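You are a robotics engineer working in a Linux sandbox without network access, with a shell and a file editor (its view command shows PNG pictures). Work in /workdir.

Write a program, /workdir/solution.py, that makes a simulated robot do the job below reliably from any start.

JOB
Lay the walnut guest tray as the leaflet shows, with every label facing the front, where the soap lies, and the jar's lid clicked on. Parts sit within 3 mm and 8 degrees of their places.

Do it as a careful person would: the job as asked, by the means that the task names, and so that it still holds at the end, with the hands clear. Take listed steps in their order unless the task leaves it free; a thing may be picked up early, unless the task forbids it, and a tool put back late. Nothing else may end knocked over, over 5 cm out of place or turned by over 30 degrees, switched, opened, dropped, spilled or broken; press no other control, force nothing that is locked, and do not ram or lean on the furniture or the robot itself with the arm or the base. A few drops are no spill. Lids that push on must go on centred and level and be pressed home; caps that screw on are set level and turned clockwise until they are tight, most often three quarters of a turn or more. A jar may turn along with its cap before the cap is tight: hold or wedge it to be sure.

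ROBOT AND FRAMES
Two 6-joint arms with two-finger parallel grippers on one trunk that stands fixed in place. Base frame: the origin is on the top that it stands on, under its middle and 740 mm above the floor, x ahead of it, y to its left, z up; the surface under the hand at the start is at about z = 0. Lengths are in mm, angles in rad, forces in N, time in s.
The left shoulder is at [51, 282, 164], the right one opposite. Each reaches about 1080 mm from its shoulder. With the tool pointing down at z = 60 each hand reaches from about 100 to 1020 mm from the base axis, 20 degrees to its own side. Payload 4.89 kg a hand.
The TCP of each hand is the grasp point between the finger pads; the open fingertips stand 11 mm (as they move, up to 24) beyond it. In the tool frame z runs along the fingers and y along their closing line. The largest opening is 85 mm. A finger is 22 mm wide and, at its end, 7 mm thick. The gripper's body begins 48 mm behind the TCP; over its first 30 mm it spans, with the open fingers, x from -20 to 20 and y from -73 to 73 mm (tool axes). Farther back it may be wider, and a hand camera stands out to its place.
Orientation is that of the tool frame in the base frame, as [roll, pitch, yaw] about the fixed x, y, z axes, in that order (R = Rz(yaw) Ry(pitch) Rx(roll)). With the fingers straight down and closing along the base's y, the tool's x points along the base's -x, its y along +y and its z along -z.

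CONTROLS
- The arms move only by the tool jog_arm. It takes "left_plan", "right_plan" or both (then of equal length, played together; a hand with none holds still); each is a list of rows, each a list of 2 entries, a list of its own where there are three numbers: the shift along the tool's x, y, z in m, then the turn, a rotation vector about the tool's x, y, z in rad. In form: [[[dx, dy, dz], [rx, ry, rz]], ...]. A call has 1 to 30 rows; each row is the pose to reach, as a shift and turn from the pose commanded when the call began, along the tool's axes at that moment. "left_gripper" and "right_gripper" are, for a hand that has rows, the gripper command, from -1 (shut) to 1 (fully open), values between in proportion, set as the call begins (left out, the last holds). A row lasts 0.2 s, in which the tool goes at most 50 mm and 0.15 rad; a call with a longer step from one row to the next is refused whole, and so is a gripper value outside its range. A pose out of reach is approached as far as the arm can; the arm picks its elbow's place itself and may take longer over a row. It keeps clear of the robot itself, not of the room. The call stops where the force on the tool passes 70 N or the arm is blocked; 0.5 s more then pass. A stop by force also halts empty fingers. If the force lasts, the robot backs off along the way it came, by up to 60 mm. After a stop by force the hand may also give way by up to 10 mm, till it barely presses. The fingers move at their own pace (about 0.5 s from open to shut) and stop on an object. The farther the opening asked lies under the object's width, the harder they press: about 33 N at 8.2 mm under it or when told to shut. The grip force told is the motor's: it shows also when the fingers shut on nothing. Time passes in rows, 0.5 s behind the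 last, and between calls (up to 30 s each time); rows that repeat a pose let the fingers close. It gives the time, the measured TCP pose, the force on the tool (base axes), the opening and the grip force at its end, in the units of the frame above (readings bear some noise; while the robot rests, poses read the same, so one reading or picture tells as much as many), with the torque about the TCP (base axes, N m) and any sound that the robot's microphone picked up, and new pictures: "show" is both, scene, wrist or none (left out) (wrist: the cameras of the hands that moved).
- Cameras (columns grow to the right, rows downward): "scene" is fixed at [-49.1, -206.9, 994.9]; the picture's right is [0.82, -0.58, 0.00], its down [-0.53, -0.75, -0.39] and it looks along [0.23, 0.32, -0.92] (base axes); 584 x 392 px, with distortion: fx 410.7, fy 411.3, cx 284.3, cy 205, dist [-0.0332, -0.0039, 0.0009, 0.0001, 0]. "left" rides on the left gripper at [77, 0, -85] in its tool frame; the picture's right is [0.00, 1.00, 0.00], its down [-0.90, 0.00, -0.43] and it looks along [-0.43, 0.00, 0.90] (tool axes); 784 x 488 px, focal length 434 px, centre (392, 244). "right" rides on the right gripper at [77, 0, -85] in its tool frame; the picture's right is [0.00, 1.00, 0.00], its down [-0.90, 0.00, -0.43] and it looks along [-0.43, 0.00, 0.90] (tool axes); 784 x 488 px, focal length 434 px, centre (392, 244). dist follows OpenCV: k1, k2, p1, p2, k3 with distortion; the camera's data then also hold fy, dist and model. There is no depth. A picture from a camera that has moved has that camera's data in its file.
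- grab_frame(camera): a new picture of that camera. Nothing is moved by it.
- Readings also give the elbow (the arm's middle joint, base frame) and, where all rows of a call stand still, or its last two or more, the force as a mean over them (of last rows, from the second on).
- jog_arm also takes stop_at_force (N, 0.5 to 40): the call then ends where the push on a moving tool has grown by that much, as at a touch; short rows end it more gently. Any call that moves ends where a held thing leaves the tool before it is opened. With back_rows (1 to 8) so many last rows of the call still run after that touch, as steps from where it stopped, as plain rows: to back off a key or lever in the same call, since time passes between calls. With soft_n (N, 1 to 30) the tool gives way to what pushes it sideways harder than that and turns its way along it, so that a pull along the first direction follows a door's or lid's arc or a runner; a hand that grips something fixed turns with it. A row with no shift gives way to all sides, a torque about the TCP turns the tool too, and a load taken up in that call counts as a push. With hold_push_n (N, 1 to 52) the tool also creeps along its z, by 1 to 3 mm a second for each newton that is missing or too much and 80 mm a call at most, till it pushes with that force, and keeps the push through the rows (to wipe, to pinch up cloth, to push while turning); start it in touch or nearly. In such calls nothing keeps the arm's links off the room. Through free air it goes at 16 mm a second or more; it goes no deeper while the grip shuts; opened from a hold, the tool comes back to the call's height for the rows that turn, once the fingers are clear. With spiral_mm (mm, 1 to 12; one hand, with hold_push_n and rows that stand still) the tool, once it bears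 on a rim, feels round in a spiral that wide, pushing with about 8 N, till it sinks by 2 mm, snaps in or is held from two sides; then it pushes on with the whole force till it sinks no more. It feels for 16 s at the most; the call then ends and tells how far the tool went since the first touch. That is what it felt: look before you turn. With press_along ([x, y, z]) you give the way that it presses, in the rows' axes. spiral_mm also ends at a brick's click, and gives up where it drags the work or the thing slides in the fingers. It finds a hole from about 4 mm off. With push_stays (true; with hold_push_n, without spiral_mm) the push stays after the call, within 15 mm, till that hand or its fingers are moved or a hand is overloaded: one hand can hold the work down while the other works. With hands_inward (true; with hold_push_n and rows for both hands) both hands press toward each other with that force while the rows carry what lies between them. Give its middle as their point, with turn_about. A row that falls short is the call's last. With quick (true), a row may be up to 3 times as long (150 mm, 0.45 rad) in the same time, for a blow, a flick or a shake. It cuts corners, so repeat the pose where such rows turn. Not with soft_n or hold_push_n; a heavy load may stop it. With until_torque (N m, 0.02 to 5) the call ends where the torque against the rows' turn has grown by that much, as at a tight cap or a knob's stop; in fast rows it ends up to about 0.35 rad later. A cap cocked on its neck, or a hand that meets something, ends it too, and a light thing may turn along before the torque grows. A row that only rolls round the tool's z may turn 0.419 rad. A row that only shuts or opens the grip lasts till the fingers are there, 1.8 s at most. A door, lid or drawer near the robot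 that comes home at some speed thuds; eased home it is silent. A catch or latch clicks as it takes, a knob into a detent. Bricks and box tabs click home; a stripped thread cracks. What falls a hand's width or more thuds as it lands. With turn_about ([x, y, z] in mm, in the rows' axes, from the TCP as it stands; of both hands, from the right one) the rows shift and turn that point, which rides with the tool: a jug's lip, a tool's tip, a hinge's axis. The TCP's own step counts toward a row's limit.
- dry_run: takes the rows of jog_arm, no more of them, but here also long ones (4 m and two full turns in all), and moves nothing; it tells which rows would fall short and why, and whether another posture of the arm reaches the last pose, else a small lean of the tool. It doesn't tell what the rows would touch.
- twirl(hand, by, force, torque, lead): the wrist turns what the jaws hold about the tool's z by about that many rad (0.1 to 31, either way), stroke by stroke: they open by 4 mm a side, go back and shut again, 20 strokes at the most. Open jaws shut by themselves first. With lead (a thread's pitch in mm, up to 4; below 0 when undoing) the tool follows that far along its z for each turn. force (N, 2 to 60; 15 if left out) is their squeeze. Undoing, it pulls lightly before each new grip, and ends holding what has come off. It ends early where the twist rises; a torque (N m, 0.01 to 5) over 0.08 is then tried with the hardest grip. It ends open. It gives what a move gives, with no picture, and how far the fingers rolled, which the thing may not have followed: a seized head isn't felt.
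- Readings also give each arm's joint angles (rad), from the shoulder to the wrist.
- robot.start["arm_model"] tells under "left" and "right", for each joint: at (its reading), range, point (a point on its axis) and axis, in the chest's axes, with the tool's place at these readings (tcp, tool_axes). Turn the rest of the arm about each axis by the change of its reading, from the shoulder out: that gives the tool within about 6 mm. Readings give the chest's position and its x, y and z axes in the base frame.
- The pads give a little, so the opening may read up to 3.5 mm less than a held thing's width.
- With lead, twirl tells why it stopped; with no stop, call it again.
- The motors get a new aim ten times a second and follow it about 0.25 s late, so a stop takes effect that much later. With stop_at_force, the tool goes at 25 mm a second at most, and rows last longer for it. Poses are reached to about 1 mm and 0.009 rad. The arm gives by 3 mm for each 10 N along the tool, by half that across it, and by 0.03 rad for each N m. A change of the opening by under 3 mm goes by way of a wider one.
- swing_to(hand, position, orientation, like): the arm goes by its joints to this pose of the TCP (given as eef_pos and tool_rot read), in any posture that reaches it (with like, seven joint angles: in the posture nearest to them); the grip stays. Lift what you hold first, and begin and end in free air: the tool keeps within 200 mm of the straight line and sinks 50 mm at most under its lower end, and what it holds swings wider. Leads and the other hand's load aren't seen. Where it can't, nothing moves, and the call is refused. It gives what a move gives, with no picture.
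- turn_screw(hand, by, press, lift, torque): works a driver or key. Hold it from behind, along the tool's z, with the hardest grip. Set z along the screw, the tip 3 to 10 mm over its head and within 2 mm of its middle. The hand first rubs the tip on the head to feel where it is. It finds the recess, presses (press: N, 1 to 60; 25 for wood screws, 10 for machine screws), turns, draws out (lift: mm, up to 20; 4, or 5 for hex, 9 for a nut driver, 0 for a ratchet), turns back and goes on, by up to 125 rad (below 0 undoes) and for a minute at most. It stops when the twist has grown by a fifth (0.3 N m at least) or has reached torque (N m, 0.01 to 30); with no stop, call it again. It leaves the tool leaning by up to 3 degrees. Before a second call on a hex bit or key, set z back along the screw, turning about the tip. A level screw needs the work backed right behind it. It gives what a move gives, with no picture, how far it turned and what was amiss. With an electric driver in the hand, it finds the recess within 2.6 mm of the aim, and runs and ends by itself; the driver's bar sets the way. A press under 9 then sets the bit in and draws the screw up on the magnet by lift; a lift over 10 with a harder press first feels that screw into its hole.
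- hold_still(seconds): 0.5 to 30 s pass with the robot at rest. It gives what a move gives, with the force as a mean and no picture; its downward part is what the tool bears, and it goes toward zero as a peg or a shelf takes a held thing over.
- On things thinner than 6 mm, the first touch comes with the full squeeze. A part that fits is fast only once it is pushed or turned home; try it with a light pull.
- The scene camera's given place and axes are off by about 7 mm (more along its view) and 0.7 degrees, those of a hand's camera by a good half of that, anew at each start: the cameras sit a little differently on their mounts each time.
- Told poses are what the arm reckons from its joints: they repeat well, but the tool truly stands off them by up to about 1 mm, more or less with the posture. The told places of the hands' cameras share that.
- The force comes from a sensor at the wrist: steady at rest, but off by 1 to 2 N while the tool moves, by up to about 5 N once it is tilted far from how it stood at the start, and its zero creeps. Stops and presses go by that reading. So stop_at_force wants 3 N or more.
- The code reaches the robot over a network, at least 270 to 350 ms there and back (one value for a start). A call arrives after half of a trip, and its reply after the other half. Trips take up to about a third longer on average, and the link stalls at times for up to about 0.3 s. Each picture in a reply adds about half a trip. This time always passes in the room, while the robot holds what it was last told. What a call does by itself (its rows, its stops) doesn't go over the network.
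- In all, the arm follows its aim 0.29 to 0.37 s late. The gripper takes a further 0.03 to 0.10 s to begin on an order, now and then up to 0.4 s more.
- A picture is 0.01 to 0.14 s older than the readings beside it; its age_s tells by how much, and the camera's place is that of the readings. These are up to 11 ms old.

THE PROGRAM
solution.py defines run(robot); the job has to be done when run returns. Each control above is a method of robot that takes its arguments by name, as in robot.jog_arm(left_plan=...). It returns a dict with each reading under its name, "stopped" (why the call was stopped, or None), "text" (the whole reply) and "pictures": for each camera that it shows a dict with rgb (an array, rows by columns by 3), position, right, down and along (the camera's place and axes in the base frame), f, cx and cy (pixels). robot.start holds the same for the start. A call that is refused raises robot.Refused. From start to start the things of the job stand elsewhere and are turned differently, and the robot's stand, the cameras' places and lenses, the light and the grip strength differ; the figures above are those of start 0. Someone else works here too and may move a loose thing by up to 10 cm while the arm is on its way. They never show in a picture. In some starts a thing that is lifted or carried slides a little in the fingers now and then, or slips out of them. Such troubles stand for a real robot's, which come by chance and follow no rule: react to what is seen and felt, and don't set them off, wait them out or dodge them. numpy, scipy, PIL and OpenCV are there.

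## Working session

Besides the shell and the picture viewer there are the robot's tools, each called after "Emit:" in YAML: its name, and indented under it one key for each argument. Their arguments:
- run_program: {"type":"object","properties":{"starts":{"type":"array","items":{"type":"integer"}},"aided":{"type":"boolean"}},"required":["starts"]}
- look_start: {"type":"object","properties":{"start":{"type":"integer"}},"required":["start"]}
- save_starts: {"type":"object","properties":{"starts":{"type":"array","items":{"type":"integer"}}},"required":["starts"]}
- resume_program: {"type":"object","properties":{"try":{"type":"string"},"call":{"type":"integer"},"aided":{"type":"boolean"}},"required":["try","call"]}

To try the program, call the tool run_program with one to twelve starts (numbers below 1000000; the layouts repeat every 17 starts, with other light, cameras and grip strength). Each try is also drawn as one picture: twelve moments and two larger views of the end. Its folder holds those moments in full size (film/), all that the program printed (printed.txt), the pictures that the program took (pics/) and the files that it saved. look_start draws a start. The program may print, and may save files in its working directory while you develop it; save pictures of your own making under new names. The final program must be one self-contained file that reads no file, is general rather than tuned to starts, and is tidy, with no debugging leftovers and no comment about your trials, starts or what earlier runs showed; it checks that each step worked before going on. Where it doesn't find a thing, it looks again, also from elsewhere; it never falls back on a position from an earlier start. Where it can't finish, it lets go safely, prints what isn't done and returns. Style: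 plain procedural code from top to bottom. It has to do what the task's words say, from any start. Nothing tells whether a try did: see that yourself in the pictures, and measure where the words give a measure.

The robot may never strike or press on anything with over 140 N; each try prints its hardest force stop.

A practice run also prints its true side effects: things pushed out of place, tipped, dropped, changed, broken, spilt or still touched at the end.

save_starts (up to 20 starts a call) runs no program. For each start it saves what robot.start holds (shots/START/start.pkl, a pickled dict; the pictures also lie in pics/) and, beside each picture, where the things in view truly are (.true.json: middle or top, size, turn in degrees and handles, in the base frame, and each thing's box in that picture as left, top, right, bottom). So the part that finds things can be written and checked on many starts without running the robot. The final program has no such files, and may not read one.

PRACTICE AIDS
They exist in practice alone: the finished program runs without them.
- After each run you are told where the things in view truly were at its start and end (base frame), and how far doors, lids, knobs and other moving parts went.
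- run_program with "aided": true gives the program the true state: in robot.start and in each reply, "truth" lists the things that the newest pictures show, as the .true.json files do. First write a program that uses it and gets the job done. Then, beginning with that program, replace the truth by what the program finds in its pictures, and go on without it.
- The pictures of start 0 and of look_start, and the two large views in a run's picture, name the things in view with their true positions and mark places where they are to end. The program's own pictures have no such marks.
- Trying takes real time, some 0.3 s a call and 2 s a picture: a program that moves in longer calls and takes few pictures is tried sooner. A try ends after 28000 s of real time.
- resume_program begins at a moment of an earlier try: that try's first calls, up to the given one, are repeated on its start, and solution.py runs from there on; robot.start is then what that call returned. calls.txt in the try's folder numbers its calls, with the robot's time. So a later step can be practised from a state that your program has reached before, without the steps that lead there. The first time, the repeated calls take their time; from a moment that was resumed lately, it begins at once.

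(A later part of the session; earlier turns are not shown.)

```bash
cd /workdir && cat src/a_model.py src/b_motion.py
```

```text
"""Lay the walnut guest tray as its leaflet shows.

Lengths are in mm, angles in rad unless named otherwise, and poses are 4 x 4 matrices.  A part's
frame has its origin under the middle of its foot, z up and the label facing -y.  The guest tray's
frame has its front, where the soap lies, at -y.  `cell` is a dict of all that is known so far.
"""
import itertools
import re

import cv2
import numpy as np
from scipy.spatial.transform import Rotation

# ---------------------------------------------------------------------------------- the things

TRAY_TOP, POCKET_FLOOR = 21.0, 6.0
SUPPLY_TOP, SUPPLY_FLOOR = 14.0, 4.0
JAR_HEIGHT, JAR_MOUTH = 46.0, 19.2
LID_PLUG = 7.0

# A block is (half x, half y, bottom, top, corner radius) and a label (half width, bottom, top).  A part's
# pocket (half x, half y, corner radius) lies at its place in the tray; grips are heights of the fingertips.
BOTTLE = dict(blocks=[(15, 15, 0, 66, 3.0), (10.5, 10.5, 66, 82, 10.5)], label=(11.3, 22.5, 58),
              pocket=(15.6, 15.6, 0), grips=(36, 46))
PARTS = {
    "lotion": dict(BOTTLE, place=(-98.5, 31)),
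    "rinse": dict(BOTTLE, place=(-45.5, 31)),
    "dental kit": dict(blocks=[(22, 12, 0, 90, 0)], label=(18.4, 52, 87), pocket=(22.6, 12.6, 0), grips=(48, 62),
                       place=(20, 31)),
    "shower cap": dict(blocks=[(22, 12, 0, 62, 0)], label=(18.4, 24, 59), pocket=(22.6, 12.6, 0), grips=(26, 38),
                       place=(90, 31)),
    "soap": dict(blocks=[(29, 18, 0, 30, 0)], label=(25.4, 1, 27), pocket=(29.6, 18.6, 0), grips=(7, 18),
                 place=(55, -31)),
    "jar": dict(blocks=[(22.5, 22.5, 0, JAR_HEIGHT, 22.5)], pocket=(23.1, 23.1, 23.1), grips=(8, 19, 28), place=(-71, -28)),
    "lid": dict(blocks=[(22.5, 22.5, LID_PLUG, 17, 22.5), (18.5, 18.5, 0, LID_PLUG, 18.5)], grips=(3, 11)),
}
THINGS = ("leaflet", "tray", "supply", "rinse", "dental kit", "shower cap", "soap", "lid", "lotion", "jar")
TRAY_BLOCK = (128, 61, 0, TRAY_TOP, 0)
SUPPLY_HALF = (150, 80)
LEAFLET_HALF, LEAFLET_LENGTH, LEAFLET_TOP = 210, 302, 265

# ---------------------------------------------------------------------------------- the robot

HANDS = ("left", "right")
MIRROR = {"left": np.array([1, -1, 1, 1.0]), "right": np.ones(4)}
SHOULDER = np.array([60, -420, 164.0])
UPPER_ARM, FOREARM, SIDEWAYS, WRIST, TOOL = 425, 392, 134, 100, 242
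JOINT_LOW = np.array([-2.85, -1.55, 0.55, 0.15, 0.35, -2.98])
JOINT_HIGH = np.array([2.85, 1.85, 2.75, 4.65, 2.79, 2.98])
JOINT_SWEEP = np.array([550, 550, 450, 280, 280, 100.0])
UPRIGHT = np.array([0.0, -0.3, 0.9, 0.6, np.pi / 2, 0.0])
LEANING_BACK = np.array([0.0, -0.5, 1.1, 0.6, np.pi / 2, 0.0])
FULL_OPENING = 85.0
PAD_MIDDLE = 8.0
FAR = 40.0
BETWEEN_ARMS, WITHIN_ARM = 38.0, 26.0
HOUSING = 88.0
LEAST_REACH = 85.0
ROOM_PADDING = np.array([28, 38, 25, 25, 12, 8, 8, 0, 0.0])


class Trouble(Exception):
    """A step did not work."""


def pose(place=(0, 0, 0), yaw=0.0, pitch=0.0, roll=0.0):
    """Poses from places and angles about z, y and x; the arguments broadcast."""
    place = np.asarray(place, float)
    angles = np.stack(np.broadcast_arrays(roll, pitch, yaw, place[..., 0])[:3], -1)
    out = np.zeros(angles.shape[:-1] + (4, 4))
    out[..., :3, :3] = Rotation.from_euler("xyz", angles.reshape(-1, 3)).as_matrix().reshape(out[..., :3, :3].shape)
    out[..., :3, 3] = place
    out[..., 3, 3] = 1
    return out


def nudge(change):
    """The pose of a shift followed by a rotation vector."""
    out = pose(change[:3])
    out[:3, :3] = Rotation.from_rotvec(change[3:]).as_matrix()
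    return out


def change_of(frame):
    """The shift and rotation vector of a pose."""
    return np.r_[frame[:3, 3], Rotation.from_matrix(frame[:3, :3]).as_rotvec()]


def inverse(frame):
    return np.linalg.inv(frame)


def apply(frame, points):
    return np.asarray(points, float) @ np.swapaxes(frame[..., :3, :3], -1, -2) + (
        frame[..., None, :3, 3] if frame.ndim > 2 else frame[:3, 3])


def raised(frame, height):
    return pose((0, 0, height)) @ frame


def yaw_of(frame):
    return np.arctan2(frame[1, 0], frame[0, 0])


def unit(vectors):
    return vectors / np.maximum(np.linalg.norm(vectors, axis=-1, keepdims=True), 1e-9)


DOWN = pose(pitch=np.pi)
LEAFLET_FACE = pose((0, -21, 134.5), roll=np.pi / 3)


def links(hand, joints):
    """The tool's poses and the arm's capsules (start, end, radius) for rows of joint angles."""
    q = np.atleast_2d(joints).T
    turret = pose(SHOULDER, yaw=q[0])
    upper = turret @ pose((0, 138, 0), pitch=q[1])
    fore = upper @ pose((0, -131, UPPER_ARM), pitch=q[2])
    wrist = fore @ pose((0, 127, FOREARM), pitch=-q[3])
    tool = wrist @ pose((WRIST, 0, 0), roll=np.pi / 2 - q[4]) @ pose((0, 0, -TOOL), yaw=-q[5]) @ DOWN
    mirror = MIRROR[hand]
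    capsules = [(apply(link, [a])[:, 0] * mirror[:3], apply(link, [b])[:, 0] * mirror[:3], radius)
                for link, a, b, radius in (
                    (upper, (0, -100, 0), (0, 20, 0), 60), (upper, (0, 0, 0), (0, 0, 400), 50),
                    (fore, (0, 0, 0), (0, 150, 0), 60), (fore, (0, 0, 10), (0, 0, 390), 40),
                    (wrist, (0, -147, 0), (0, 0, 0), 42), (wrist, (-18, 0, 0), (100, 0, 0), 42),
                    (tool, (0, 0, -262), (0, 0, -135), 41))]
    return tool * mirror * mirror[:, None], capsules


def solve(hand, tools):
    """Joint angles for tool poses, and which of these are within the arm's range."""
    mirror = MIRROR[hand]
    tools = np.reshape(tools, (-1, 4, 4)) * mirror * mirror[:, None]
    wrist = tools[:, :3, 3] - TOOL * tools[:, :3, 2] - SHOULDER
    radius = np.maximum(np.hypot(wrist[:, 0], wrist[:, 1]), SIDEWAYS)
    turret = np.arctan2(wrist[:, 1], wrist[:, 0]) - np.arcsin(SIDEWAYS / radius)
    rest = pose(yaw=-turret) @ tools @ DOWN
    pitch, roll = np.arctan2(rest[:, 0, 2], rest[:, 2, 2]), -np.arcsin(np.clip(rest[:, 1, 2], -1, 1))
    spin = inverse(pose(pitch=pitch, roll=roll)) @ rest
    out = np.sqrt(radius ** 2 - SIDEWAYS ** 2) - WRIST * np.cos(pitch)
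    up = wrist[:, 2] + WRIST * np.sin(pitch)
    elbow = np.arccos(np.clip((out ** 2 + up ** 2 - UPPER_ARM ** 2 - FOREARM ** 2) / (2 * UPPER_ARM * FOREARM), -1, 1))
    lean = np.arctan2(out, up) - np.arctan2(FOREARM * np.sin(elbow), UPPER_ARM + FOREARM * np.cos(elbow))
    joints = np.stack([turret, lean, elbow, lean + elbow - pitch, np.pi / 2 - roll,
                       -np.arctan2(spin[:, 1, 0], spin[:, 0, 0])], 1)
    return joints, (radius > np.hypot(SIDEWAYS, LEAST_REACH)) & (joints > JOINT_LOW).all(1) & (joints < JOINT_HIGH).all(1)


def tip_reach(opening):
    """How far the fingertips stand beyond the TCP."""
    return np.sqrt(57.15 ** 2 - (opening / 2 - 5) ** 2) - 32.1


def hand_balls(opening):
    """The gripper with its camera as balls (x, y, z, radius) in the tool frame."""
    side, tip = opening / 2, tip_reach(opening)
    crank = np.radians(39 - 46 * opening / FULL_OPENING)
    outer = np.linspace((side + 25, tip - 46), (30.6 + 33 * np.cos(crank), -83.5 + 33 * np.sin(crank)), 4)
    inner = np.linspace((side + 8, tip - 42), (12.7, -77), 4)
    finger = [(x, side + 3.5, tip - 3, 3.5) for x in (-8, 0, 8)]
    finger += [(x, side + 6.5, tip - back, 6.5) for x in (-5, 5) for back in (11, 20, 29)]
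    finger += [(x, y, z, 9) for x in (-8, 8) for y, z in outer]
    finger += [(x, y, z, 7) for x in (-13, 0, 13) for y, z in inner]
    finger += [(0, 12, -68, 20), (0, 24, -84, 20), (-43, 8, -98, 17), (-43, 8, -113, 17)]
    ring = [(27 * np.cos(a), 27 * np.sin(a), -114, 12) for a in np.arange(8) * np.pi / 4]
    return np.vstack([finger, np.multiply(finger, (1, -1, 1, 1)), ring, [(82, 0, -100, 20), (53, 0, -115, 10)]])


# ---------------------------------------------------------------------------------- the room

def solid(frame, block, swell=0.0):
    """A box with round upright edges, as (pose of its middle, half sizes, corner radius, swell)."""
    half_x, half_y, bottom, top, corner = block
    return frame @ pose((0, 0, (bottom + top) / 2)), np.array([half_x, half_y, (top - bottom) / 2]), corner, swell


def rod(start, end, radius):
    along = np.subtract(end, start)
    frame = pose(start, np.arctan2(along[1], along[0]), np.arctan2(np.hypot(along[0], along[1]), along[2]))
    return solid(frame, (0, 0, 0, np.linalg.norm(along), 0), radius)


MAST = [solid(pose(), (50, 50, 0, 45, 50)), solid(pose(), (43, 43, 45, 86, 43)),
        solid(pose((-10, 0, 0)), (86, 26, 85, 107, 6)), solid(pose((-79, 0, 0)), (35, 35, 85, 120, 35)),
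        rod((0, 0, 107), (-150, 0, 770), 17), solid(pose((-150, 0, 0)), (70, 90, 740, 900, 0))]
PEDESTALS = {hand: [solid(pose(SHOULDER * MIRROR[hand][:3] * (1, 1, 0)), block)
                    for block in ((76, 76, 0, 60, 76), (63, 63, 60, 235, 63))] for hand in HANDS}
ENVELOPE = [solid(pose((x, y, 0)), (half_x, half_y, 0, 2000, 0)) for x, y, half_x, half_y in (
    (740, 0, 100, 900), (-430, 0, 100, 900), (0, 845, 900, 100), (0, -845, 900, 100))]


def solids_of(name, frame):
    if name in PARTS:
        return [solid(frame, block) for block in PARTS[name]["blocks"]]
    if name == "tray":
        return [solid(frame, TRAY_BLOCK)]
    if name == "leaflet":
        return [solid(frame @ LEAFLET_FACE, (LEAFLET_HALF, LEAFLET_LENGTH / 2, -10, 0, 0), 6),
                solid(frame @ pose((0, 60, 0)), (LEAFLET_HALF, 40, 0, 200, 0)),
                solid(frame @ pose((0, 75, 0)), (LEAFLET_HALF, 25, 0, LEAFLET_TOP, 0))]
    x, y = SUPPLY_HALF
    return [solid(frame, (x, y, 0, SUPPLY_FLOOR, 10))] + [
        solid(frame @ pose((side * a, side * b, 0)), (c, d, 0, SUPPLY_TOP, 0))
        for side in (-1, 1) for a, b, c, d in ((x - 2.5, 0, 2.5, y), (0, y - 2.5, x, 2.5))]


def arm_solids(hand, joints):
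    tool, capsules = links(hand, joints)
    return [rod(a[0], b[0], radius) for a, b, radius in capsules] + [
        solid(tool[0], (20, 75, -104, 24, 0)), solid(tool[0] @ pose((22, 0, 0)), (80, 20, -125, -82, 0))]


def other_hand(hand):
    return HANDS[hand == "left"]


def things(cell, without=()):
    """The solids of all that stands on the counter."""
    return [shape for name, frame in cell["poses"].items() if name not in without for shape in solids_of(name, frame)]


def room_of(cell, without=()):
    """The solids that an arm keeps clear of, widened where a pose is in doubt."""
    return ENVELOPE + [(frame, half + max(cell["doubts"][name] - 2, 0) * np.sqrt(1.0001 - frame[2, :3] ** 2), corner, swell)
                       for name in cell["poses"] if name not in without
                       for frame, half, corner, swell in solids_of(name, cell["poses"][name])]


def distance(points, solids, beyond=FAR):
    """The signed distance of points from the nearest solid, told no farther than `beyond`."""
    flat = points.reshape(-1, 3)
    out = np.full(len(flat), float(beyond))
    for frame, half, corner, swell in solids:
        span = np.abs(frame[:3, :3]) @ half + swell + beyond
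        near = np.flatnonzero(np.abs(flat[:, 2] - frame[2, 3]) < span[2])
        near = near[(np.abs(flat[near, :2] - frame[:2, 3]) < span[:2]).all(1)]
        x, y, z = (np.abs((flat[near] - frame[:3, 3]) @ frame[:3, :3]) - half + (corner, corner, 0)).T
        side = np.hypot(np.maximum(x, 0), np.maximum(y, 0)) + np.minimum(np.maximum(x, y), 0) - corner
        gap = np.hypot(np.maximum(side, 0), np.maximum(z, 0)) + np.minimum(np.maximum(side, z), 0) - swell
        out[near] = np.minimum(out[near], gap)
    return out.reshape(points.shape[:-1])


def hull_points(name):
    """Points on a part's upright edges and sides."""
    points = []
    for half_x, half_y, bottom, top, corner in PARTS[name]["blocks"]:
        ring = ([(corner * np.cos(a), corner * np.sin(a)) for a in np.arange(8) * np.pi / 4] if corner == half_x else
                list(itertools.product((-half_x, 0, half_x), (-half_y, 0, half_y))))
        points += [(x, y, z) for x, y in ring for z in np.linspace(bottom, top, 2 + int((top - bottom) / 25))]
    return np.array(points)


def arm_balls(hand, joints, opening, load=None):
    """An arm with its hand and load as balls: centres for each posture, radii and link numbers."""
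    tool, capsules = links(hand, joints)
    centres = [np.linspace(a, b, 2 + int(np.linalg.norm(b[0] - a[0]) / radius * 1.5), axis=1) for a, b, radius in capsules]
    radii = [np.full(chain.shape[1], radius) for chain, (_, _, radius) in zip(centres, capsules)]
    balls, load = hand_balls(opening), np.zeros((0, 3)) if load is None else load
    centres += [apply(tool, balls[:, :3]), apply(tool, load)]
    radii += [balls[:, 3], np.zeros(len(load))]
    return np.hstack(centres), np.hstack(radii), np.repeat(np.arange(9), [len(sizes) for sizes in radii])


def gap_between_arms(hand, balls, other_joints):
    centres, radii, _ = balls
    return (distance(centres, arm_solids(other_hand(hand), other_joints), 130) - radii).min(1) - BETWEEN_ARMS


def clearance(hand, joints, opening, room, load=None, floor=0.0, other_joints=None):
    """For each posture, the least gap to the room, the robot itself, the arm's dead centre and the other arm."""
    balls = centres, radii, link = arm_balls(hand, joints, opening, load)
    over_counter = (link > 1) | (np.cumsum(link == 1) > 2)
    _, lean, elbow, wrist = np.atleast_2d(joints).T[:4, :, None]
    reach = UPPER_ARM * np.sin(lean) + FOREARM * np.sin(lean + elbow) + WRIST * np.cos(lean + elbow - wrist)
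    gaps = [np.minimum(reach - LEAST_REACH, FAR)]
    for solids, chosen, padding in (
            (room, over_counter, ROOM_PADDING[link]), (MAST, link >= 0, 5 * (link < 7)),
            (PEDESTALS[hand], link > 1, 18 * (link < 8)), (PEDESTALS[other_hand(hand)], link > 1, BETWEEN_ARMS)):
        sizes = (radii + padding)[chosen]
        gaps.append(distance(centres[:, chosen], solids, FAR + sizes.max()) - sizes)
    gaps.append((centres[..., 2] - radii)[:, link > 6] - floor)
    capsules = links(hand, joints)[1]
    for index, first in ((0, 4), (1, 4), (3, 6)):
        a, b, radius = capsules[index]
        offset, axis = centres[:, link >= first] - a[:, None], (b - a)[:, None]
        along = np.clip((offset * axis).sum(-1) / (axis * axis).sum(-1), 0, 1)
        sizes = np.where(link == 8, ROOM_PADDING[max(index, 1)], radii + WITHIN_ARM)[link >= first]
        gaps.append(np.linalg.norm(offset - along[..., None] * axis, axis=-1) - sizes - radius)
    if other_joints is not None:
        gaps.append(gap_between_arms(hand, balls, other_joints)[:, None])
    return np.hstack(gaps).min(1)


# ---------------------------------------------------------------------------------- moving

ROW_SHIFT, ROW_TURN, CALL_ROWS = 42.0, 0.135, 22
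TRAVEL_GAP = 10.0
OVER_THINGS = 100.0
HOVER = OVER_THINGS + 16


def tool_now(cell, hand):
    roll, pitch, yaw = cell["reading"][hand + "_tool_rot"]
    return pose(cell["reading"][hand + "_eef_pos"], yaw, pitch, roll)


def joints_now(cell, hand):
    return solve(hand, tool_now(cell, hand))[0][0]


def opening_now(cell, hand):
    return float(np.clip(cell["reading"][hand + "_gripper_width"], 0, FULL_OPENING))


def load_now(cell, hand):
    """Points of what the hand holds, in the tool frame."""
    if cell["held"][hand] is None:
        return None
    name, in_hand = cell["held"][hand]
    return apply(in_hand, hull_points(name))


def held_width(cell, hand):
    name, in_hand = cell["held"][hand]
    return 2 * PARTS[name]["blocks"][0][int(abs(in_hand[1, 1]) > 0.7)]


def jog(cell, hand, tools, opening=None, **options):
    """One call that takes the tool through these poses and checks that its load stayed; gives the reply."""
    origin = inverse(tool_now(cell, hand))
    changes = [change_of(origin @ tool) for tool in tools]
    options[hand + "_plan"] = [[(change[:3] / 1000).tolist(), change[3:].tolist()] for change in changes]
    if opening is not None:
        options[hand + "_gripper"] = float(np.clip(2 * opening / FULL_OPENING - 1, -1, 1))
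    reply = cell["reading"] = cell["robot"].jog_arm(**options)
    cell["heard"] += re.findall(r"heard: (.*)", reply["text"])
    if cell["held"][hand] and (opening_now(cell, hand) < held_width(cell, hand) - 5 or "left the tool" in (reply["stopped"] or "")):
        name, in_hand = cell["held"][hand]
        cell["held"][hand] = None
        lose(cell, name, tool_now(cell, hand) @ in_hand)
        raise Trouble("the %s slipped out of the fingers" % name)
    return reply


def line(start, goal, step=ROW_SHIFT):
    """Poses along a straight line, without the first."""
    change = change_of(inverse(start) @ goal)
    rows = int(max(np.linalg.norm(change[:3]) / step, np.linalg.norm(change[3:]) / ROW_TURN)) + 1
    return [start @ nudge(change * k / rows) for k in range(1, rows + 1)]


def slide(cell, hand, goal, step=25.0, **options):
    """Go straight to a pose; gives the reason for a stop, if there was one."""
    for _ in range(10):
        tools = line(tool_now(cell, hand), goal, step)
        stopped = jog(cell, hand, tools[:CALL_ROWS], **options)["stopped"]
        if stopped or len(tools) <= CALL_ROWS:
            break
    return stopped


def settle(cell, hand, goal, within=0.3):
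    """Correct the small errors that are left after a move."""
    for _ in range(4):
        error = change_of(inverse(tool_now(cell, hand)) @ goal)
        if np.linalg.norm(error[:3]) < within and np.linalg.norm(error[3:]) < within / 80:
            return
        jog(cell, hand, line(tool_now(cell, hand), goal, 10.0) + [goal])


def set_opening(cell, hand, opening, rows=4):
    jog(cell, hand, [tool_now(cell, hand)] * rows, opening)


def between(start, goal, step=12.0):
    """Joint angles from one posture to another, close enough together for a collision check."""
    return np.linspace(start, goal, 2 + int(np.linalg.norm((goal - start) * JOINT_SWEEP) / step))


def length_of(path):
    return np.linalg.norm(np.diff(path, axis=0) * JOINT_SWEEP, axis=1).sum()


def route(hand, start, goal, swing, gaps, trail):
    """Postures that lead from start to goal, or None; `gaps` gives the clearance of postures, `trail` earlier ones."""
    end_gaps = gaps(np.array([start, goal]))

    def free(a, b):
        joints = between(a, b)
        need = np.full(len(joints), TRAVEL_GAP)
        for end, gap in zip((start, goal), end_gaps):
            need = np.minimum(need, gap - 0.5 + 0.015 * np.linalg.norm((joints - end) * JOINT_SWEEP, axis=1))
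        return (gaps(joints[::5]) > need[::5]).all() and (gaps(joints) > need).all()

    if end_gaps[1] < 0:
        return None
    if free(start, goal):
        return [start, goal]
    random = np.random.default_rng(0)
    ends = links(hand, [start, goal])[0]
    exits = [(0, 0, height) for height in (30, 70, 140, 220)] + list(random.uniform((-150, -150, 0), (150, 150, 200), (20, 3)))
    lifted, reachable = solve(hand, pose(exits)[:, None] @ ends)
    count = 900
    mix = random.uniform(0, 1, (count, 1))
    spread = random.uniform(0.05, 1, (count, 1)) * random.normal(size=(count, 6)) * (0.6, 0.35, 0.35, 0, 0, 1.3)
    drawn = start + mix * (goal - start) + spread
    drawn[:, 3] += spread[:, 1] + spread[:, 2]
    drawn = np.vstack([lifted[reachable], drawn[((drawn > JOINT_LOW) & (drawn < JOINT_HIGH)).all(1)]])
    drawn[:, 0] = np.clip(drawn[:, 0], *swing)
    drawn = sorted(drawn[gaps(drawn) > TRAVEL_GAP], key=lambda via: length_of([start, via, goal]))
    turned_out = [np.r_[end[0] - turn, rest[1:]] for end in (start, goal) for rest in (end, UPRIGHT) for turn in (0.2, 0.45, 0.8)]
    usual = [via for via in trail[:-9:-1] + turned_out if swing[0] < via[0] < swing[1] and gaps(via)[0] > TRAVEL_GAP]
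    trees = ([[start]], [[goal]])
    for via in drawn[:15] + usual + drawn[15:40] + drawn[40::4]:
        joined = []
        for tree in trees:
            nearest = sorted(tree, key=lambda branch: length_of([branch[-1], via]))[:2]
            branch = next((branch for branch in nearest if free(branch[-1], via)), None)
            if branch is not None:
                tree.append(branch + [via])
                joined.append(branch)
        if len(joined) == 2:
            path = joined[0] + [via] + joined[1][::-1]
            short = [0]
            while short[-1] < len(path) - 1:
                short.append(next(k for k in range(len(path) - 1, short[-1], -1)
                                  if k == short[-1] + 1 or free(path[short[-1]], path[k])))
            return [path[k] for k in short]
    return None


def rows_along(hand, path, pace):
    """Tool poses for the rows of a path, with a gentle start and end."""
    tools = links(hand, np.vstack([between(a, b, 3.0) for a, b in zip(path, path[1:])]))[0]
    steps = inverse(tools[:-1]) @ tools[1:]
    effort = np.maximum(np.linalg.norm(steps[:, :3, 3], axis=1) / (ROW_SHIFT * pace),
                        Rotation.from_matrix(steps[:, :3, :3]).magnitude() / ROW_TURN)
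    spent = np.r_[0, np.cumsum(effort)]
    shares = np.r_[0.4, np.ones(int(spent[-1] / 0.93) + 1), 0.4]
    marks = np.cumsum(shares) / shares.sum() * spent[-1]
    return tools[np.minimum(np.searchsorted(spent, marks), len(tools) - 1)]


def swing_range(cell, hand):
    """The turret angles within which the low shoulder housing sweeps over nothing tall or unseen."""
    turns = joints_now(cell, hand)[0] + np.arange(-300, 301) * 0.02
    housing = apply(pose(SHOULDER, yaw=turns), [(0, 110, 0), (0, 145, 0)]) * MIRROR[hand][:3]
    gap = distance(housing, room_of(cell), 2 * HOUSING).min(1) - HOUSING
    barred = gap < min(5.0, gap[300] - 0.2)
    near = np.linalg.norm(housing[:, 1, None, :2] - cell["unseen"][:, :2], axis=-1) < 55
    barred |= (near & ~near[300]).any(1)
    barred[[0, -1]] = True
    stops = np.flatnonzero(barred)
    low, high = turns[stops[stops < 300].max() + 1] - 1e-3, turns[stops[stops > 300].min() - 1] + 1e-3
    return max(low, JOINT_LOW[0]), min(high, JOINT_HIGH[0])


def postures(hand, tools, swing):
    """Joint angles for tool poses, and which of these the arm can swing to."""
    joints, reachable = solve(hand, tools)
    return joints, reachable & (joints[:, 0] > swing[0]) & (joints[:, 0] < swing[1])


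def go(cell, hand, goal, opening=None):
    """Take an arm to a posture above the things, if there is a way that keeps clear of all that is known."""
    other = other_hand(hand)
    room, other_joints = room_of(cell), joints_now(cell, other)
    if cell["held"][other]:
        room += [(*shape[:3], 20) for shape in solids_of(cell["held"][other][0], tool_now(cell, other) @ cell["held"][other][1])]
    width, load = max(opening or 0, opening_now(cell, hand)), load_now(cell, hand)
    path = route(hand, joints_now(cell, hand), goal, swing_range(cell, hand),
                 lambda joints: clearance(hand, joints, width, room, load, cell["floor"], other_joints), cell["trails"][hand])
    if path is None:
        return False
    cell["trails"][hand] += path[:-1]
    tools = rows_along(hand, path, 0.7 if cell["held"][hand] else 1.0)
    for part in np.array_split(tools, -(-len(tools) // CALL_ROWS)):
        reply = jog(cell, hand, part, opening)
        if reply["stopped"] or np.linalg.norm(tool_now(cell, hand)[:3, 3] - part[-1][:3, 3]) > 12:
            return False
    return True


def stand_upright(cell, hand):
    return go(cell, hand, np.r_[joints_now(cell, hand)[0], UPRIGHT[1:]])


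def stand_by(cell, hand, goals, opening):
    """The postures in which the other arm leaves room for these postures, with that room, the best first."""
    other = other_hand(hand)
    now = joints_now(cell, other)
    turns = np.unique(np.clip(np.r_[now[0], np.arange(-2.4, 2.0, 0.4)], *swing_range(cell, other)))
    options = np.array([(turn, *posture[1:]) for turn in turns for posture in (UPRIGHT, LEANING_BACK)])
    options = options[clearance(other, options, FULL_OPENING, ENVELOPE) > 3]
    balls, rated = arm_balls(hand, goals, opening), []
    for option in sorted(options, key=lambda option: length_of([now, option])):
        rated.append((min(gap_between_arms(hand, balls, option).min(), 30), option))
        if rated[-1][0] == 30:
            break
    return sorted((entry for entry in rated if entry[0] > 4), key=lambda entry: -entry[0])


def travel(cell, hand, tools, opening=None):
    """Take the tool to the first of these poses, with the other arm out of the way of them all, if that can be done."""
    goals, reachable = postures(hand, tools, swing_range(cell, hand))
    if not reachable.all():
        return False
    other = other_hand(hand)
    for _, aside in stand_by(cell, hand, goals, opening or opening_now(cell, hand))[:2]:
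        made_room = np.abs(aside - joints_now(cell, other)).max() < 0.05 or go(cell, other, aside)
        if (made_room or (stand_upright(cell, hand) and go(cell, other, aside))) and go(cell, hand, goals[0], opening):
            return True
    return False


def rise(cell, hand):
    """Lift a hand straight up until it and its load are above the things."""
    tool = tool_now(cell, hand)
    centres, radii, link = arm_balls(hand, joints_now(cell, hand), opening_now(cell, hand), load_now(cell, hand))
    height = HOVER - (centres[0, :, 2] - radii)[link > 6].min()
    if height > 4 and slide(cell, hand, raised(tool, height)):
        raise Trouble("the %s hand was stopped as it rose" % hand)
```

```bash
cd /workdir && cat src/c_camera.py src/d_see.py
```

```text
# ---------------------------------------------------------------------------------- cameras

MOUNT = pose((77, 0, -85), pitch=-0.4445) @ pose(yaw=np.pi / 2)
PICTURE_SIZE = (784, 488)


def finger_solids(tool, opening, swell):
    side, tip = opening / 2, tip_reach(opening)
    return [solid(tool @ pose((0, sign * y, 0)), block, swell) for sign in (-1, 1) for y, block in (
        (side + 6.5, (11, 6.5, tip - 40, tip, 0)), (side + 16, (19, 18, -90, tip - 36, 0)))]


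def camera_of(view):
    """A view's camera pose, corrected by what is known of its mount."""
    return view["told"] @ view["mount"]


def project(view, points, camera=None):
    """Pixel positions and depths of points."""
    camera = camera_of(view) if camera is None else camera
    local = (points - camera[:3, 3]) @ camera[:3, :3]
    depth = local[..., 2]
    x, y = (np.clip(local[..., k] / np.maximum(depth, 1e-3), -2, 2) for k in (0, 1))
    if view["dist"] is not None:
        k1, k2, p1, p2, k3 = view["dist"]
        r2 = x * x + y * y
        gain = 1 + r2 * (k1 + r2 * (k2 + r2 * k3))
        x, y = x * gain + 2 * p1 * x * y + p2 * (r2 + 2 * x * x), y * gain + p1 * (r2 + 2 * y * y) + 2 * p2 * x * y
    return np.stack([x, y], -1) * view["focal"] + view["centre"], depth


def first_hit(eye, rays, solids):
    """At what multiple of its length each ray from the eye first meets a solid."""
    nearest = np.full(len(rays), 1e6)
    slabs = np.array([[1, 0, 0], [0, 1, 0], [0, 0, 1], [0.7071, 0.7071, 0], [0.7071, -0.7071, 0]])
    for frame, half, corner, swell in solids:
        diagonal = 0.7071 * (half[0] + half[1] - 2 * corner) + corner
        reach = np.r_[half, diagonal, diagonal][:, None] + swell
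        axes = slabs @ frame[:3, :3].T
        start, pace = axes @ (eye - frame[:3, 3])[:, None], axes @ rays.T + 1e-9
        first, second = (-reach - start) / pace, (reach - start) / pace
        enter, leave = np.minimum(first, second).max(0), np.maximum(first, second).min(0)
        nearest = np.where((enter < leave) & (enter > 0), np.minimum(nearest, enter), nearest)
    return nearest


def blocked(eye, points, solids):
    """Which of the points are hidden from the eye."""
    return first_hit(eye, points - eye, solids) < 0.995


def depth_picture(view, solids):
    """The depth of the nearest solid at every fourth pixel; none at all along the picture's border."""
    (fx, fy), (cx, cy), camera = view["focal"], view["centre"], camera_of(view)
    pixels = np.dstack(np.meshgrid(*(np.arange(0.0, size, 4) for size in view["size"])))
    flat = cv2.undistortPoints(pixels.reshape(-1, 1, 2), np.array([[fx, 0, cx], [0, fy, cy], [0, 0, 1.0]]), view["dist"])
    depths = first_hit(camera[:3, 3], np.c_[flat[:, 0], np.ones(len(flat))] @ camera[:3, :3].T, solids)
    return np.pad(depths.reshape(pixels.shape[:2])[1:-1, 1:-1], 1)


def in_sight(view, points, solids=(), border=4):
    pixels, depth = project(view, points)
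    seen = (depth > 20) & (pixels > border).all(1) & (pixels < np.subtract(view["size"], border + 1)).all(1)
    seen[seen] = ~blocked(camera_of(view)[:3, 3], points[seen], view["blockers"] + list(solids))
    return seen


def robot_blockers(cell, hand, joints, opening):
    """The parts of the robot that may hide things from a camera."""
    solids = MAST + PEDESTALS["left"] + PEDESTALS["right"]
    for other in HANDS:
        if other == hand:
            tool, capsules = links(hand, joints)
            solids += [rod(a[0], b[0], radius) for a, b, radius in capsules[:4]]
            solids += finger_solids(tool[0], opening, 1.5 if cell["errors"][hand] < 0.01 else 5.0)
        else:
            solids += arm_solids(other, joints_now(cell, other))
    return solids


def new_view(cell, name, picture):
    """A picture with its camera's data, and what of the robot stood in it."""
    told = np.eye(4)
    told[:3] = np.c_[picture["right"], picture["down"], picture["along"], picture["position"]]
    joints, opening = (joints_now(cell, name), opening_now(cell, name)) if name in HANDS else (None, None)
    return dict(camera=name, rgb=picture["rgb"], size=picture["rgb"].shape[1::-1], told=told, mount=cell["mounts"][name],
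                focal=np.array([picture["f"], picture.get("fy", picture["f"])]),
                centre=np.array([picture["cx"], picture["cy"]]) - 0.5,
                dist=np.array(picture["dist"], float) if "dist" in picture else None,
                tool=tool_now(cell, name) if name in HANDS else None,
                blockers=robot_blockers(cell, name, joints, opening), shown={})


def snap(cell, name):
    """A new view from a camera at rest."""
    cell["reading"] = cell["robot"].hold_still(seconds=0.5)
    return new_view(cell, name, cell["robot"].grab_frame(camera=name)["pictures"][name])


def planned_view(cell, hand, joints):
    """The geometry of the view that a hand would have in a posture."""
    return dict(camera=hand, told=links(hand, joints)[0][0] @ MOUNT, mount=np.eye(4), size=PICTURE_SIZE, focal=434.0,
                centre=np.divide(PICTURE_SIZE, 2), dist=None, blockers=robot_blockers(cell, hand, joints, FULL_OPENING))


def viewpoints(cell, hand, target, ranges):
    """Clear postures in which the hand's camera has the target near its middle."""
    grid = np.array(list(itertools.product(np.radians(np.arange(0, 360, 20)), (-0.3, 0.0, 0.3, 0.55), (-0.25, 0.05), ranges)))
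    turns = pose(yaw=grid[:, 0], pitch=-grid[:, 1]) @ DOWN
    aim = MOUNT[:3, 3] + grid[:, 3:] * (np.cos(grid[:, 2:3]) * MOUNT[:3, 2] + np.sin(grid[:, 2:3]) * MOUNT[:3, 1])
    joints, reachable = postures(hand, pose(target) @ turns @ pose(-aim), swing_range(cell, hand))
    return clear_postures(cell, hand, joints[reachable])


def overlooks(cell, hand):
    """Clear postures in which the hand's camera is high above the counter."""
    low, high = np.clip(swing_range(cell, hand), -0.8, 1.9)
    joints = cell["random"].uniform(
        (low, -0.3, 0.9, -0.5, 0.9, -2.9), (max(low, high), 0.7, 1.9, 0.6, 2.25, 2.9), (200, 6))
    joints[:, 3] = joints[:, 1] + joints[:, 2] - joints[:, 3]
    return clear_postures(cell, hand, joints)


def clear_postures(cell, hand, joints):
    if len(joints):
        joints = joints[clearance(hand, joints, FULL_OPENING, room_of(cell), None, cell["floor"]) > TRAVEL_GAP + 2]
    return [(hand, row) for row in joints]


def go_and_look(cell, options, worth):
    """Take a view in one of the (hand, posture) options, where `worth(view)` is high and the way is short."""
    rated = []
    for index in cell["random"].permutation(len(options))[:200]:
        hand, joints = options[index]
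        value = worth(planned_view(cell, hand, joints))
        if value > 0:
            rated.append((length_of([joints_now(cell, hand), joints]) / 3000 - value, hand, joints))
    rated.sort(key=lambda option: option[0])
    roomy = ((hand, joints) for _, hand, joints in rated if stand_by(cell, hand, joints[None], FULL_OPENING))
    for hand, joints in itertools.islice(roomy, 6):
        if travel(cell, hand, links(hand, joints)[0], FULL_OPENING):
            return look(cell, hand)
    return None


# ---------------------------------------------------------------------------------- seeing edges and colours

# Colours against the counter's, as log(red / green) and log(blue / green): the middle, the spread, how the
# second goes with the first, and the range of log brightness.
COLOURS = {
    "white": ((-0.045, 0.095), (0.04, 0.045), 0, (-0.8, 1.0)),
    "pale": ((-0.01, 0.02), (0.11, 0.17), 0, (-1.7, 1.0)),
    "black": ((-0.04, 0.1), (0.1, 0.14), 0, (-4.0, -0.7)),
    "tray": ((0.28, -0.15), (0.25, 0.075), -1, (-3.5, -0.35)),
    "lotion": ((0.04, -0.1), (0.06, 0.05), 0, (-1.3, 0.6)),
    "rinse": ((-0.75, 0.08), (0.36, 0.15), 0, (-2.0, 0.4)),
    "dental kit": ((-0.34, 0.53), (0.16, 0.2), 0, (-2.0, 0.4)),
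    "shower cap": ((0.37, 0.16), (0.1, 0.09), 0, (-1.4, 0.4)),
    "soap": ((0.12, -0.7), (0.09, 0.2), 0, (-1.4, 0.5)),
    "lid": ((0.18, -0.31), (0.06, 0.09), 0, (-1.2, 0.4)),
}
# An edge without a colour may yet be known to be brighter or darker inside than outside.
COLOUR_INDEX = {colour: index for index, colour in enumerate(list(COLOURS) + [None, "brighter", "darker"])}
OUTWARD_RISE = np.r_[np.zeros(len(COLOURS) + 1), -1, 1]


def ring(half_x, half_y, corner, height):
    """The corners of a level rectangle with rounded corners."""
    angles = (np.arange(4)[:, None] + np.linspace(0, 1, 11 if corner > 6 else 4)) * np.pi / 2
    middles = np.array([(1, 1), (-1, 1), (-1, -1), (1, -1)])[:, None] * (half_x - corner, half_y - corner)
    flat = (middles + corner * np.stack([np.cos(angles), np.sin(angles)], -1)).reshape(-1, 2)
    return np.c_[flat, np.full(len(flat), height)]


def body(block, bevel=0.0):
    """The corners of a block whose top and bottom edges are rounded by `bevel`."""
    half_x, half_y, bottom, top, corner = block
    return np.vstack([ring(half_x - inset, half_y - inset, max(corner, bevel) - inset, height)
                      for inset, rise in bevel * np.array([(1, 0), (0.5, 0.134), (0.134, 0.5), (0, 1)])
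                      for height in (bottom + rise, top - rise)])


def drawing_of(name):
    """A thing's edges, as (corners, colour inside, and the normal of their face, or None for a body's silhouette)."""
    up = np.array([0, 0, 1.0])
    if name == "tray":
        pockets = [ring(*part["pocket"], TRAY_TOP) + (*part["place"][:2], 0) for part in PARTS.values() if "pocket" in part]
        return [(body(TRAY_BLOCK), "tray", None)] + [(pocket, None, up) for pocket in pockets]
    if name == "supply":
        return [(ring(*SUPPLY_HALF, 12, SUPPLY_TOP), "white", up)]
    if name == "leaflet":
        slanted = np.array([(0, 0, 0), (77, -16, 0), (92, 10, 0), (15, 25, 0)])
        printed_trays = [slanted + (-197, 34, 0), slanted + (-96, 23, 0), slanted + (5, 24, 0), ring(45, 22, 0, 0) + (151, -87, 0)]
        return [(apply(LEAFLET_FACE, corners), colour, LEAFLET_FACE[:3, 2]) for corners, colour in zip(
            [ring(LEAFLET_HALF, LEAFLET_LENGTH / 2, 0, 0)] + printed_trays, ["white"] + ["tray"] * 4)]
    first, *others = PARTS[name]["blocks"]
    if name == "jar":
        return [(body(first), "white", None), (ring(*first[:2], first[4], JAR_HEIGHT), "brighter", up),
                (ring(JAR_MOUTH, JAR_MOUTH, JAR_MOUTH, JAR_HEIGHT), "darker", up), (ring(*first[:2], first[4], 0), None, -up)]
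    half_x, half_y, _, top, corner = others[0] if name in ("lotion", "rinse") else first
    crease = (ring(half_x - 0.6, half_y - 0.6, max(corner - 0.6, 0.4), top), None, up)
    if name == "lid":
        return [(body(block, 0.5), "lid", None) for block in (first, *others)] + [crease]
    if others:
        return [(body(first, first[4]), name, None), (body(others[0], 1.0), "black", None), crease]
    return [(body(first, 1.0), name, None), crease]


DRAWINGS = {name: drawing_of(name) for name in THINGS}


def outline(view, name, frame, count=160):
    """Points on a thing's edges as the view should show them, with their outward directions and colours."""
    eye, own = camera_of(view)[:3, 3], solids_of(name, frame) if name in PARTS else []
    loops = []
    for index, (corners, colour, normal) in enumerate(DRAWINGS[name]):
        corners = apply(frame, corners)
        if normal is None:
            axes = np.linalg.svd((corners.mean(0) - eye)[None])[2]
            rays = (corners - eye) @ axes.T
            corners = corners[cv2.convexHull((1000 * rays[:, 1:] / rays[:, :1]).astype(np.float32), returnPoints=False)[:, 0]]
        elif unit(eye - corners.mean(0)) @ frame[:3, :3] @ normal < 0.1:
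            continue
        sides = np.roll(corners, -1, 0) - corners
        lengths = np.linalg.norm(np.cross(sides, unit(corners - eye)), axis=1)
        loops.append((corners, sides, lengths, colour, own[:index] + own[index + 1:] if normal is None else []))
    spacing, found = sum(loop[2].sum() for loop in loops) / count, [(np.zeros((0, 3)),) * 2 + (np.zeros(0, int),)]
    for corners, sides, lengths, colour, hiders in loops:
        marks = np.arange(spacing / 2, lengths.sum(), spacing)
        side = np.searchsorted(np.cumsum(lengths), marks)
        points = corners[side] + sides[side] * (1 - (np.cumsum(lengths)[side] - marks) / lengths[side])[:, None]
        outward = unit(np.cross(points - eye, sides[side]))
        outward *= np.sign(((points - corners.mean(0)) * outward).sum(1))[:, None]
        shown = ~blocked(eye, points + outward, hiders)
        found.append((points[shown], outward[shown], np.full(shown.sum(), COLOUR_INDEX[colour])))
    return [np.concatenate(column) for column in zip(*found)]


def sample(image, pixels):
    """An image's values at rows of pixel positions."""
    return cv2.remap(image, np.clip(pixels, -9, 9999).astype(np.float32), None, cv2.INTER_LINEAR, borderMode=cv2.BORDER_REPLICATE)


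def prepare(cell, view):
    """Add to a view its smoothed picture, its slopes and how well each pixel matches each colour."""
    smooth = cv2.GaussianBlur(view["rgb"].astype(np.float32), (0, 0), 0.8)
    red, green, blue = cv2.split(np.log(cv2.GaussianBlur(smooth, (0, 0), 0.7) + 1))
    tint = np.dstack([red - green, blue - green])
    spots = counter_grid() * (1, 1, 0)
    spots = spots[(spots[:, 0] > 0) & (spots[:, 0] < 400) & (distance(spots, things(cell)) > 15)]
    pixels = project(view, spots[in_sight(view, spots, things(cell))])[0].astype(int)
    known = cell["tints"][view["camera"]]
    known += tint[pixels[:, 1], pixels[:, 0]].tolist()
    tints = np.array(known[:1500] or [(0.05, -0.15)])
    crowd = (np.abs(tints[:, None] - tints[::5]).max(2) < 0.025).sum(1)
    tint -= np.median(tints[np.abs(tints - tints[crowd.argmax()]).max(1) < 0.04], axis=0).astype(np.float32)
    bare = np.abs(tint).max(2) < 0.03
    light = green - (np.percentile(green[bare], 70) if bare.mean() > 0.03 else 5.0)
    matches = []
    for middle, spread, slant, (low, high) in COLOURS.values():
        redder, bluer = cv2.split(tint - np.float32(middle))
        off = (redder / spread[0]) ** 2 + ((bluer - slant * redder) / spread[1]) ** 2
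        matches.append(np.exp(-off * off / 4) * np.clip(np.minimum(light - low, high - light) / 0.3 + 0.5, 0, 1))
    red, green, blue = cv2.split(smooth)
    view["signal"] = np.dstack([(red + 2 * green + blue) / 4, 1.2 * (red - green), 1.2 * (blue - green)])
    view["matches"] = np.stack(matches + [np.zeros_like(green)] * 3).astype(np.float32)


def edge_offsets(view, points, outward, colours, reach):
    """How far outward (px) the nearest clear edge lies from each point, its strength, and the pixels in a mm."""
    pixels = project(view, points)[0]
    step = project(view, points + outward)[0] - pixels
    scale = np.linalg.norm(step, axis=1)
    marks = np.arange(-round(2 * reach) - 3, round(2 * reach) + 4) / 2
    profile = sample(view["signal"], pixels[:, None] + marks[:, None] * (step / scale[:, None])[:, None])
    rises = profile[:, 2:] - profile[:, :-2]
    slope = np.linalg.norm(rises, axis=2) * (rises[..., 0] * OUTWARD_RISE[colours, None] >= 0)
    before, here, after = slope[:, :-2], slope[:, 1:-1], slope[:, 2:]
    merit = np.sqrt(here) * (here >= before) * (here > after) * np.exp(-0.5 * (marks[2:-2] / reach) ** 2)
    rows, best = np.arange(len(points)), merit.argmax(1)
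    before, here, after = before[rows, best], here[rows, best], after[rows, best]
    offsets = marks[2:-2][best] + 0.25 * (before - after) / np.minimum(before - 2 * here + after, -1e-6) * (merit.max(1) > 0)
    return offsets, (merit.max(1) > 0) * here / (profile[..., 0].mean(1) + 25), scale


def trust(view, outward):
    """The weights of edges: little for those of a held part that run along the pads, which blur them."""
    return 1 - 0.75 * (outward @ view.get("closing line", np.zeros(3))) ** 2


def edge_terms(view, name, frame, hiders, reach):
    """For the edges in sight: points, pixels of offset per mm of shift, offsets (px) and weights."""
    points, outward, colours = outline(view, name, frame, 500 if name == "tray" else 200)
    seen = in_sight(view, points + outward, hiders)
    if seen.sum() < 8:
        return np.zeros((0, 3)), np.zeros((0, 3)), np.zeros(0), np.zeros(0)
    offsets, strength, scale = edge_offsets(view, points[seen], outward[seen], colours[seen], reach)
    weights = trust(view, outward[seen]) * np.clip(strength / 0.04 - 0.3, 0, 1) / (1 + (offsets / (0.4 * reach)) ** 2)
    return points[seen], outward[seen] * scale[:, None], offsets, weights


def by_change(frame, points, gradients):
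    """How edge offsets answer to a small change of a pose, given in its own axes."""
    return np.c_[gradients @ frame[:3, :3], np.cross(points - frame[:3, 3], gradients) @ frame[:3, :3]]


def fit(views, name, frame, hiders, spread, axes=None, reaches=(4, 3, 2, 1.5, 1.5)):
    """The pose that best matches the edges in these views; it may change along `axes` by about `spread`."""
    axes = pose(apply(frame, DRAWINGS[name][0][0]).mean(0)) if axes is None else axes
    change, prior = np.zeros(6), np.diag(4 / np.square(spread))
    for reach in reaches:
        moved = axes @ nudge(change) @ inverse(axes) @ frame
        points, gradients, offsets, weights = map(np.concatenate, zip(*(
            edge_terms(view, name, moved, hiders, reach) for view in views)))
        rows = by_change(axes, points, gradients)
        change += np.linalg.solve(rows.T * weights @ rows + prior, rows.T * weights @ offsets - prior @ change)
    return axes @ nudge(change) @ inverse(axes) @ frame


def judge(view, name, frame, hiders):
    """What share of a thing's outline is in sight, and what share of that shows an edge, and its colour."""
    points, outward, colours = outline(view, name, frame)
    seen = in_sight(view, points + outward, hiders)
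    if seen.sum() < 16:
        return 0.0, 0.0, 0.0
    points, outward, colours = points[seen], outward[seen], colours[seen]
    offsets, strength, scale = edge_offsets(view, points, outward, colours, 1.5)
    sharp = (np.abs(offsets) < 1.0 + 0.1 * scale) * np.clip(strength / 0.015 - 0.7, 0, 1)
    column, row = project(view, points - outward * (1.0 + 1.5 / scale[:, None]))[0].round().astype(int).T
    inside = view["matches"][colours, row.clip(0, view["size"][1] - 1), column.clip(0, view["size"][0] - 1)]
    return seen.mean(), sharp.mean(), inside.sum() / max((colours < len(COLOURS)).sum(), 1)
```

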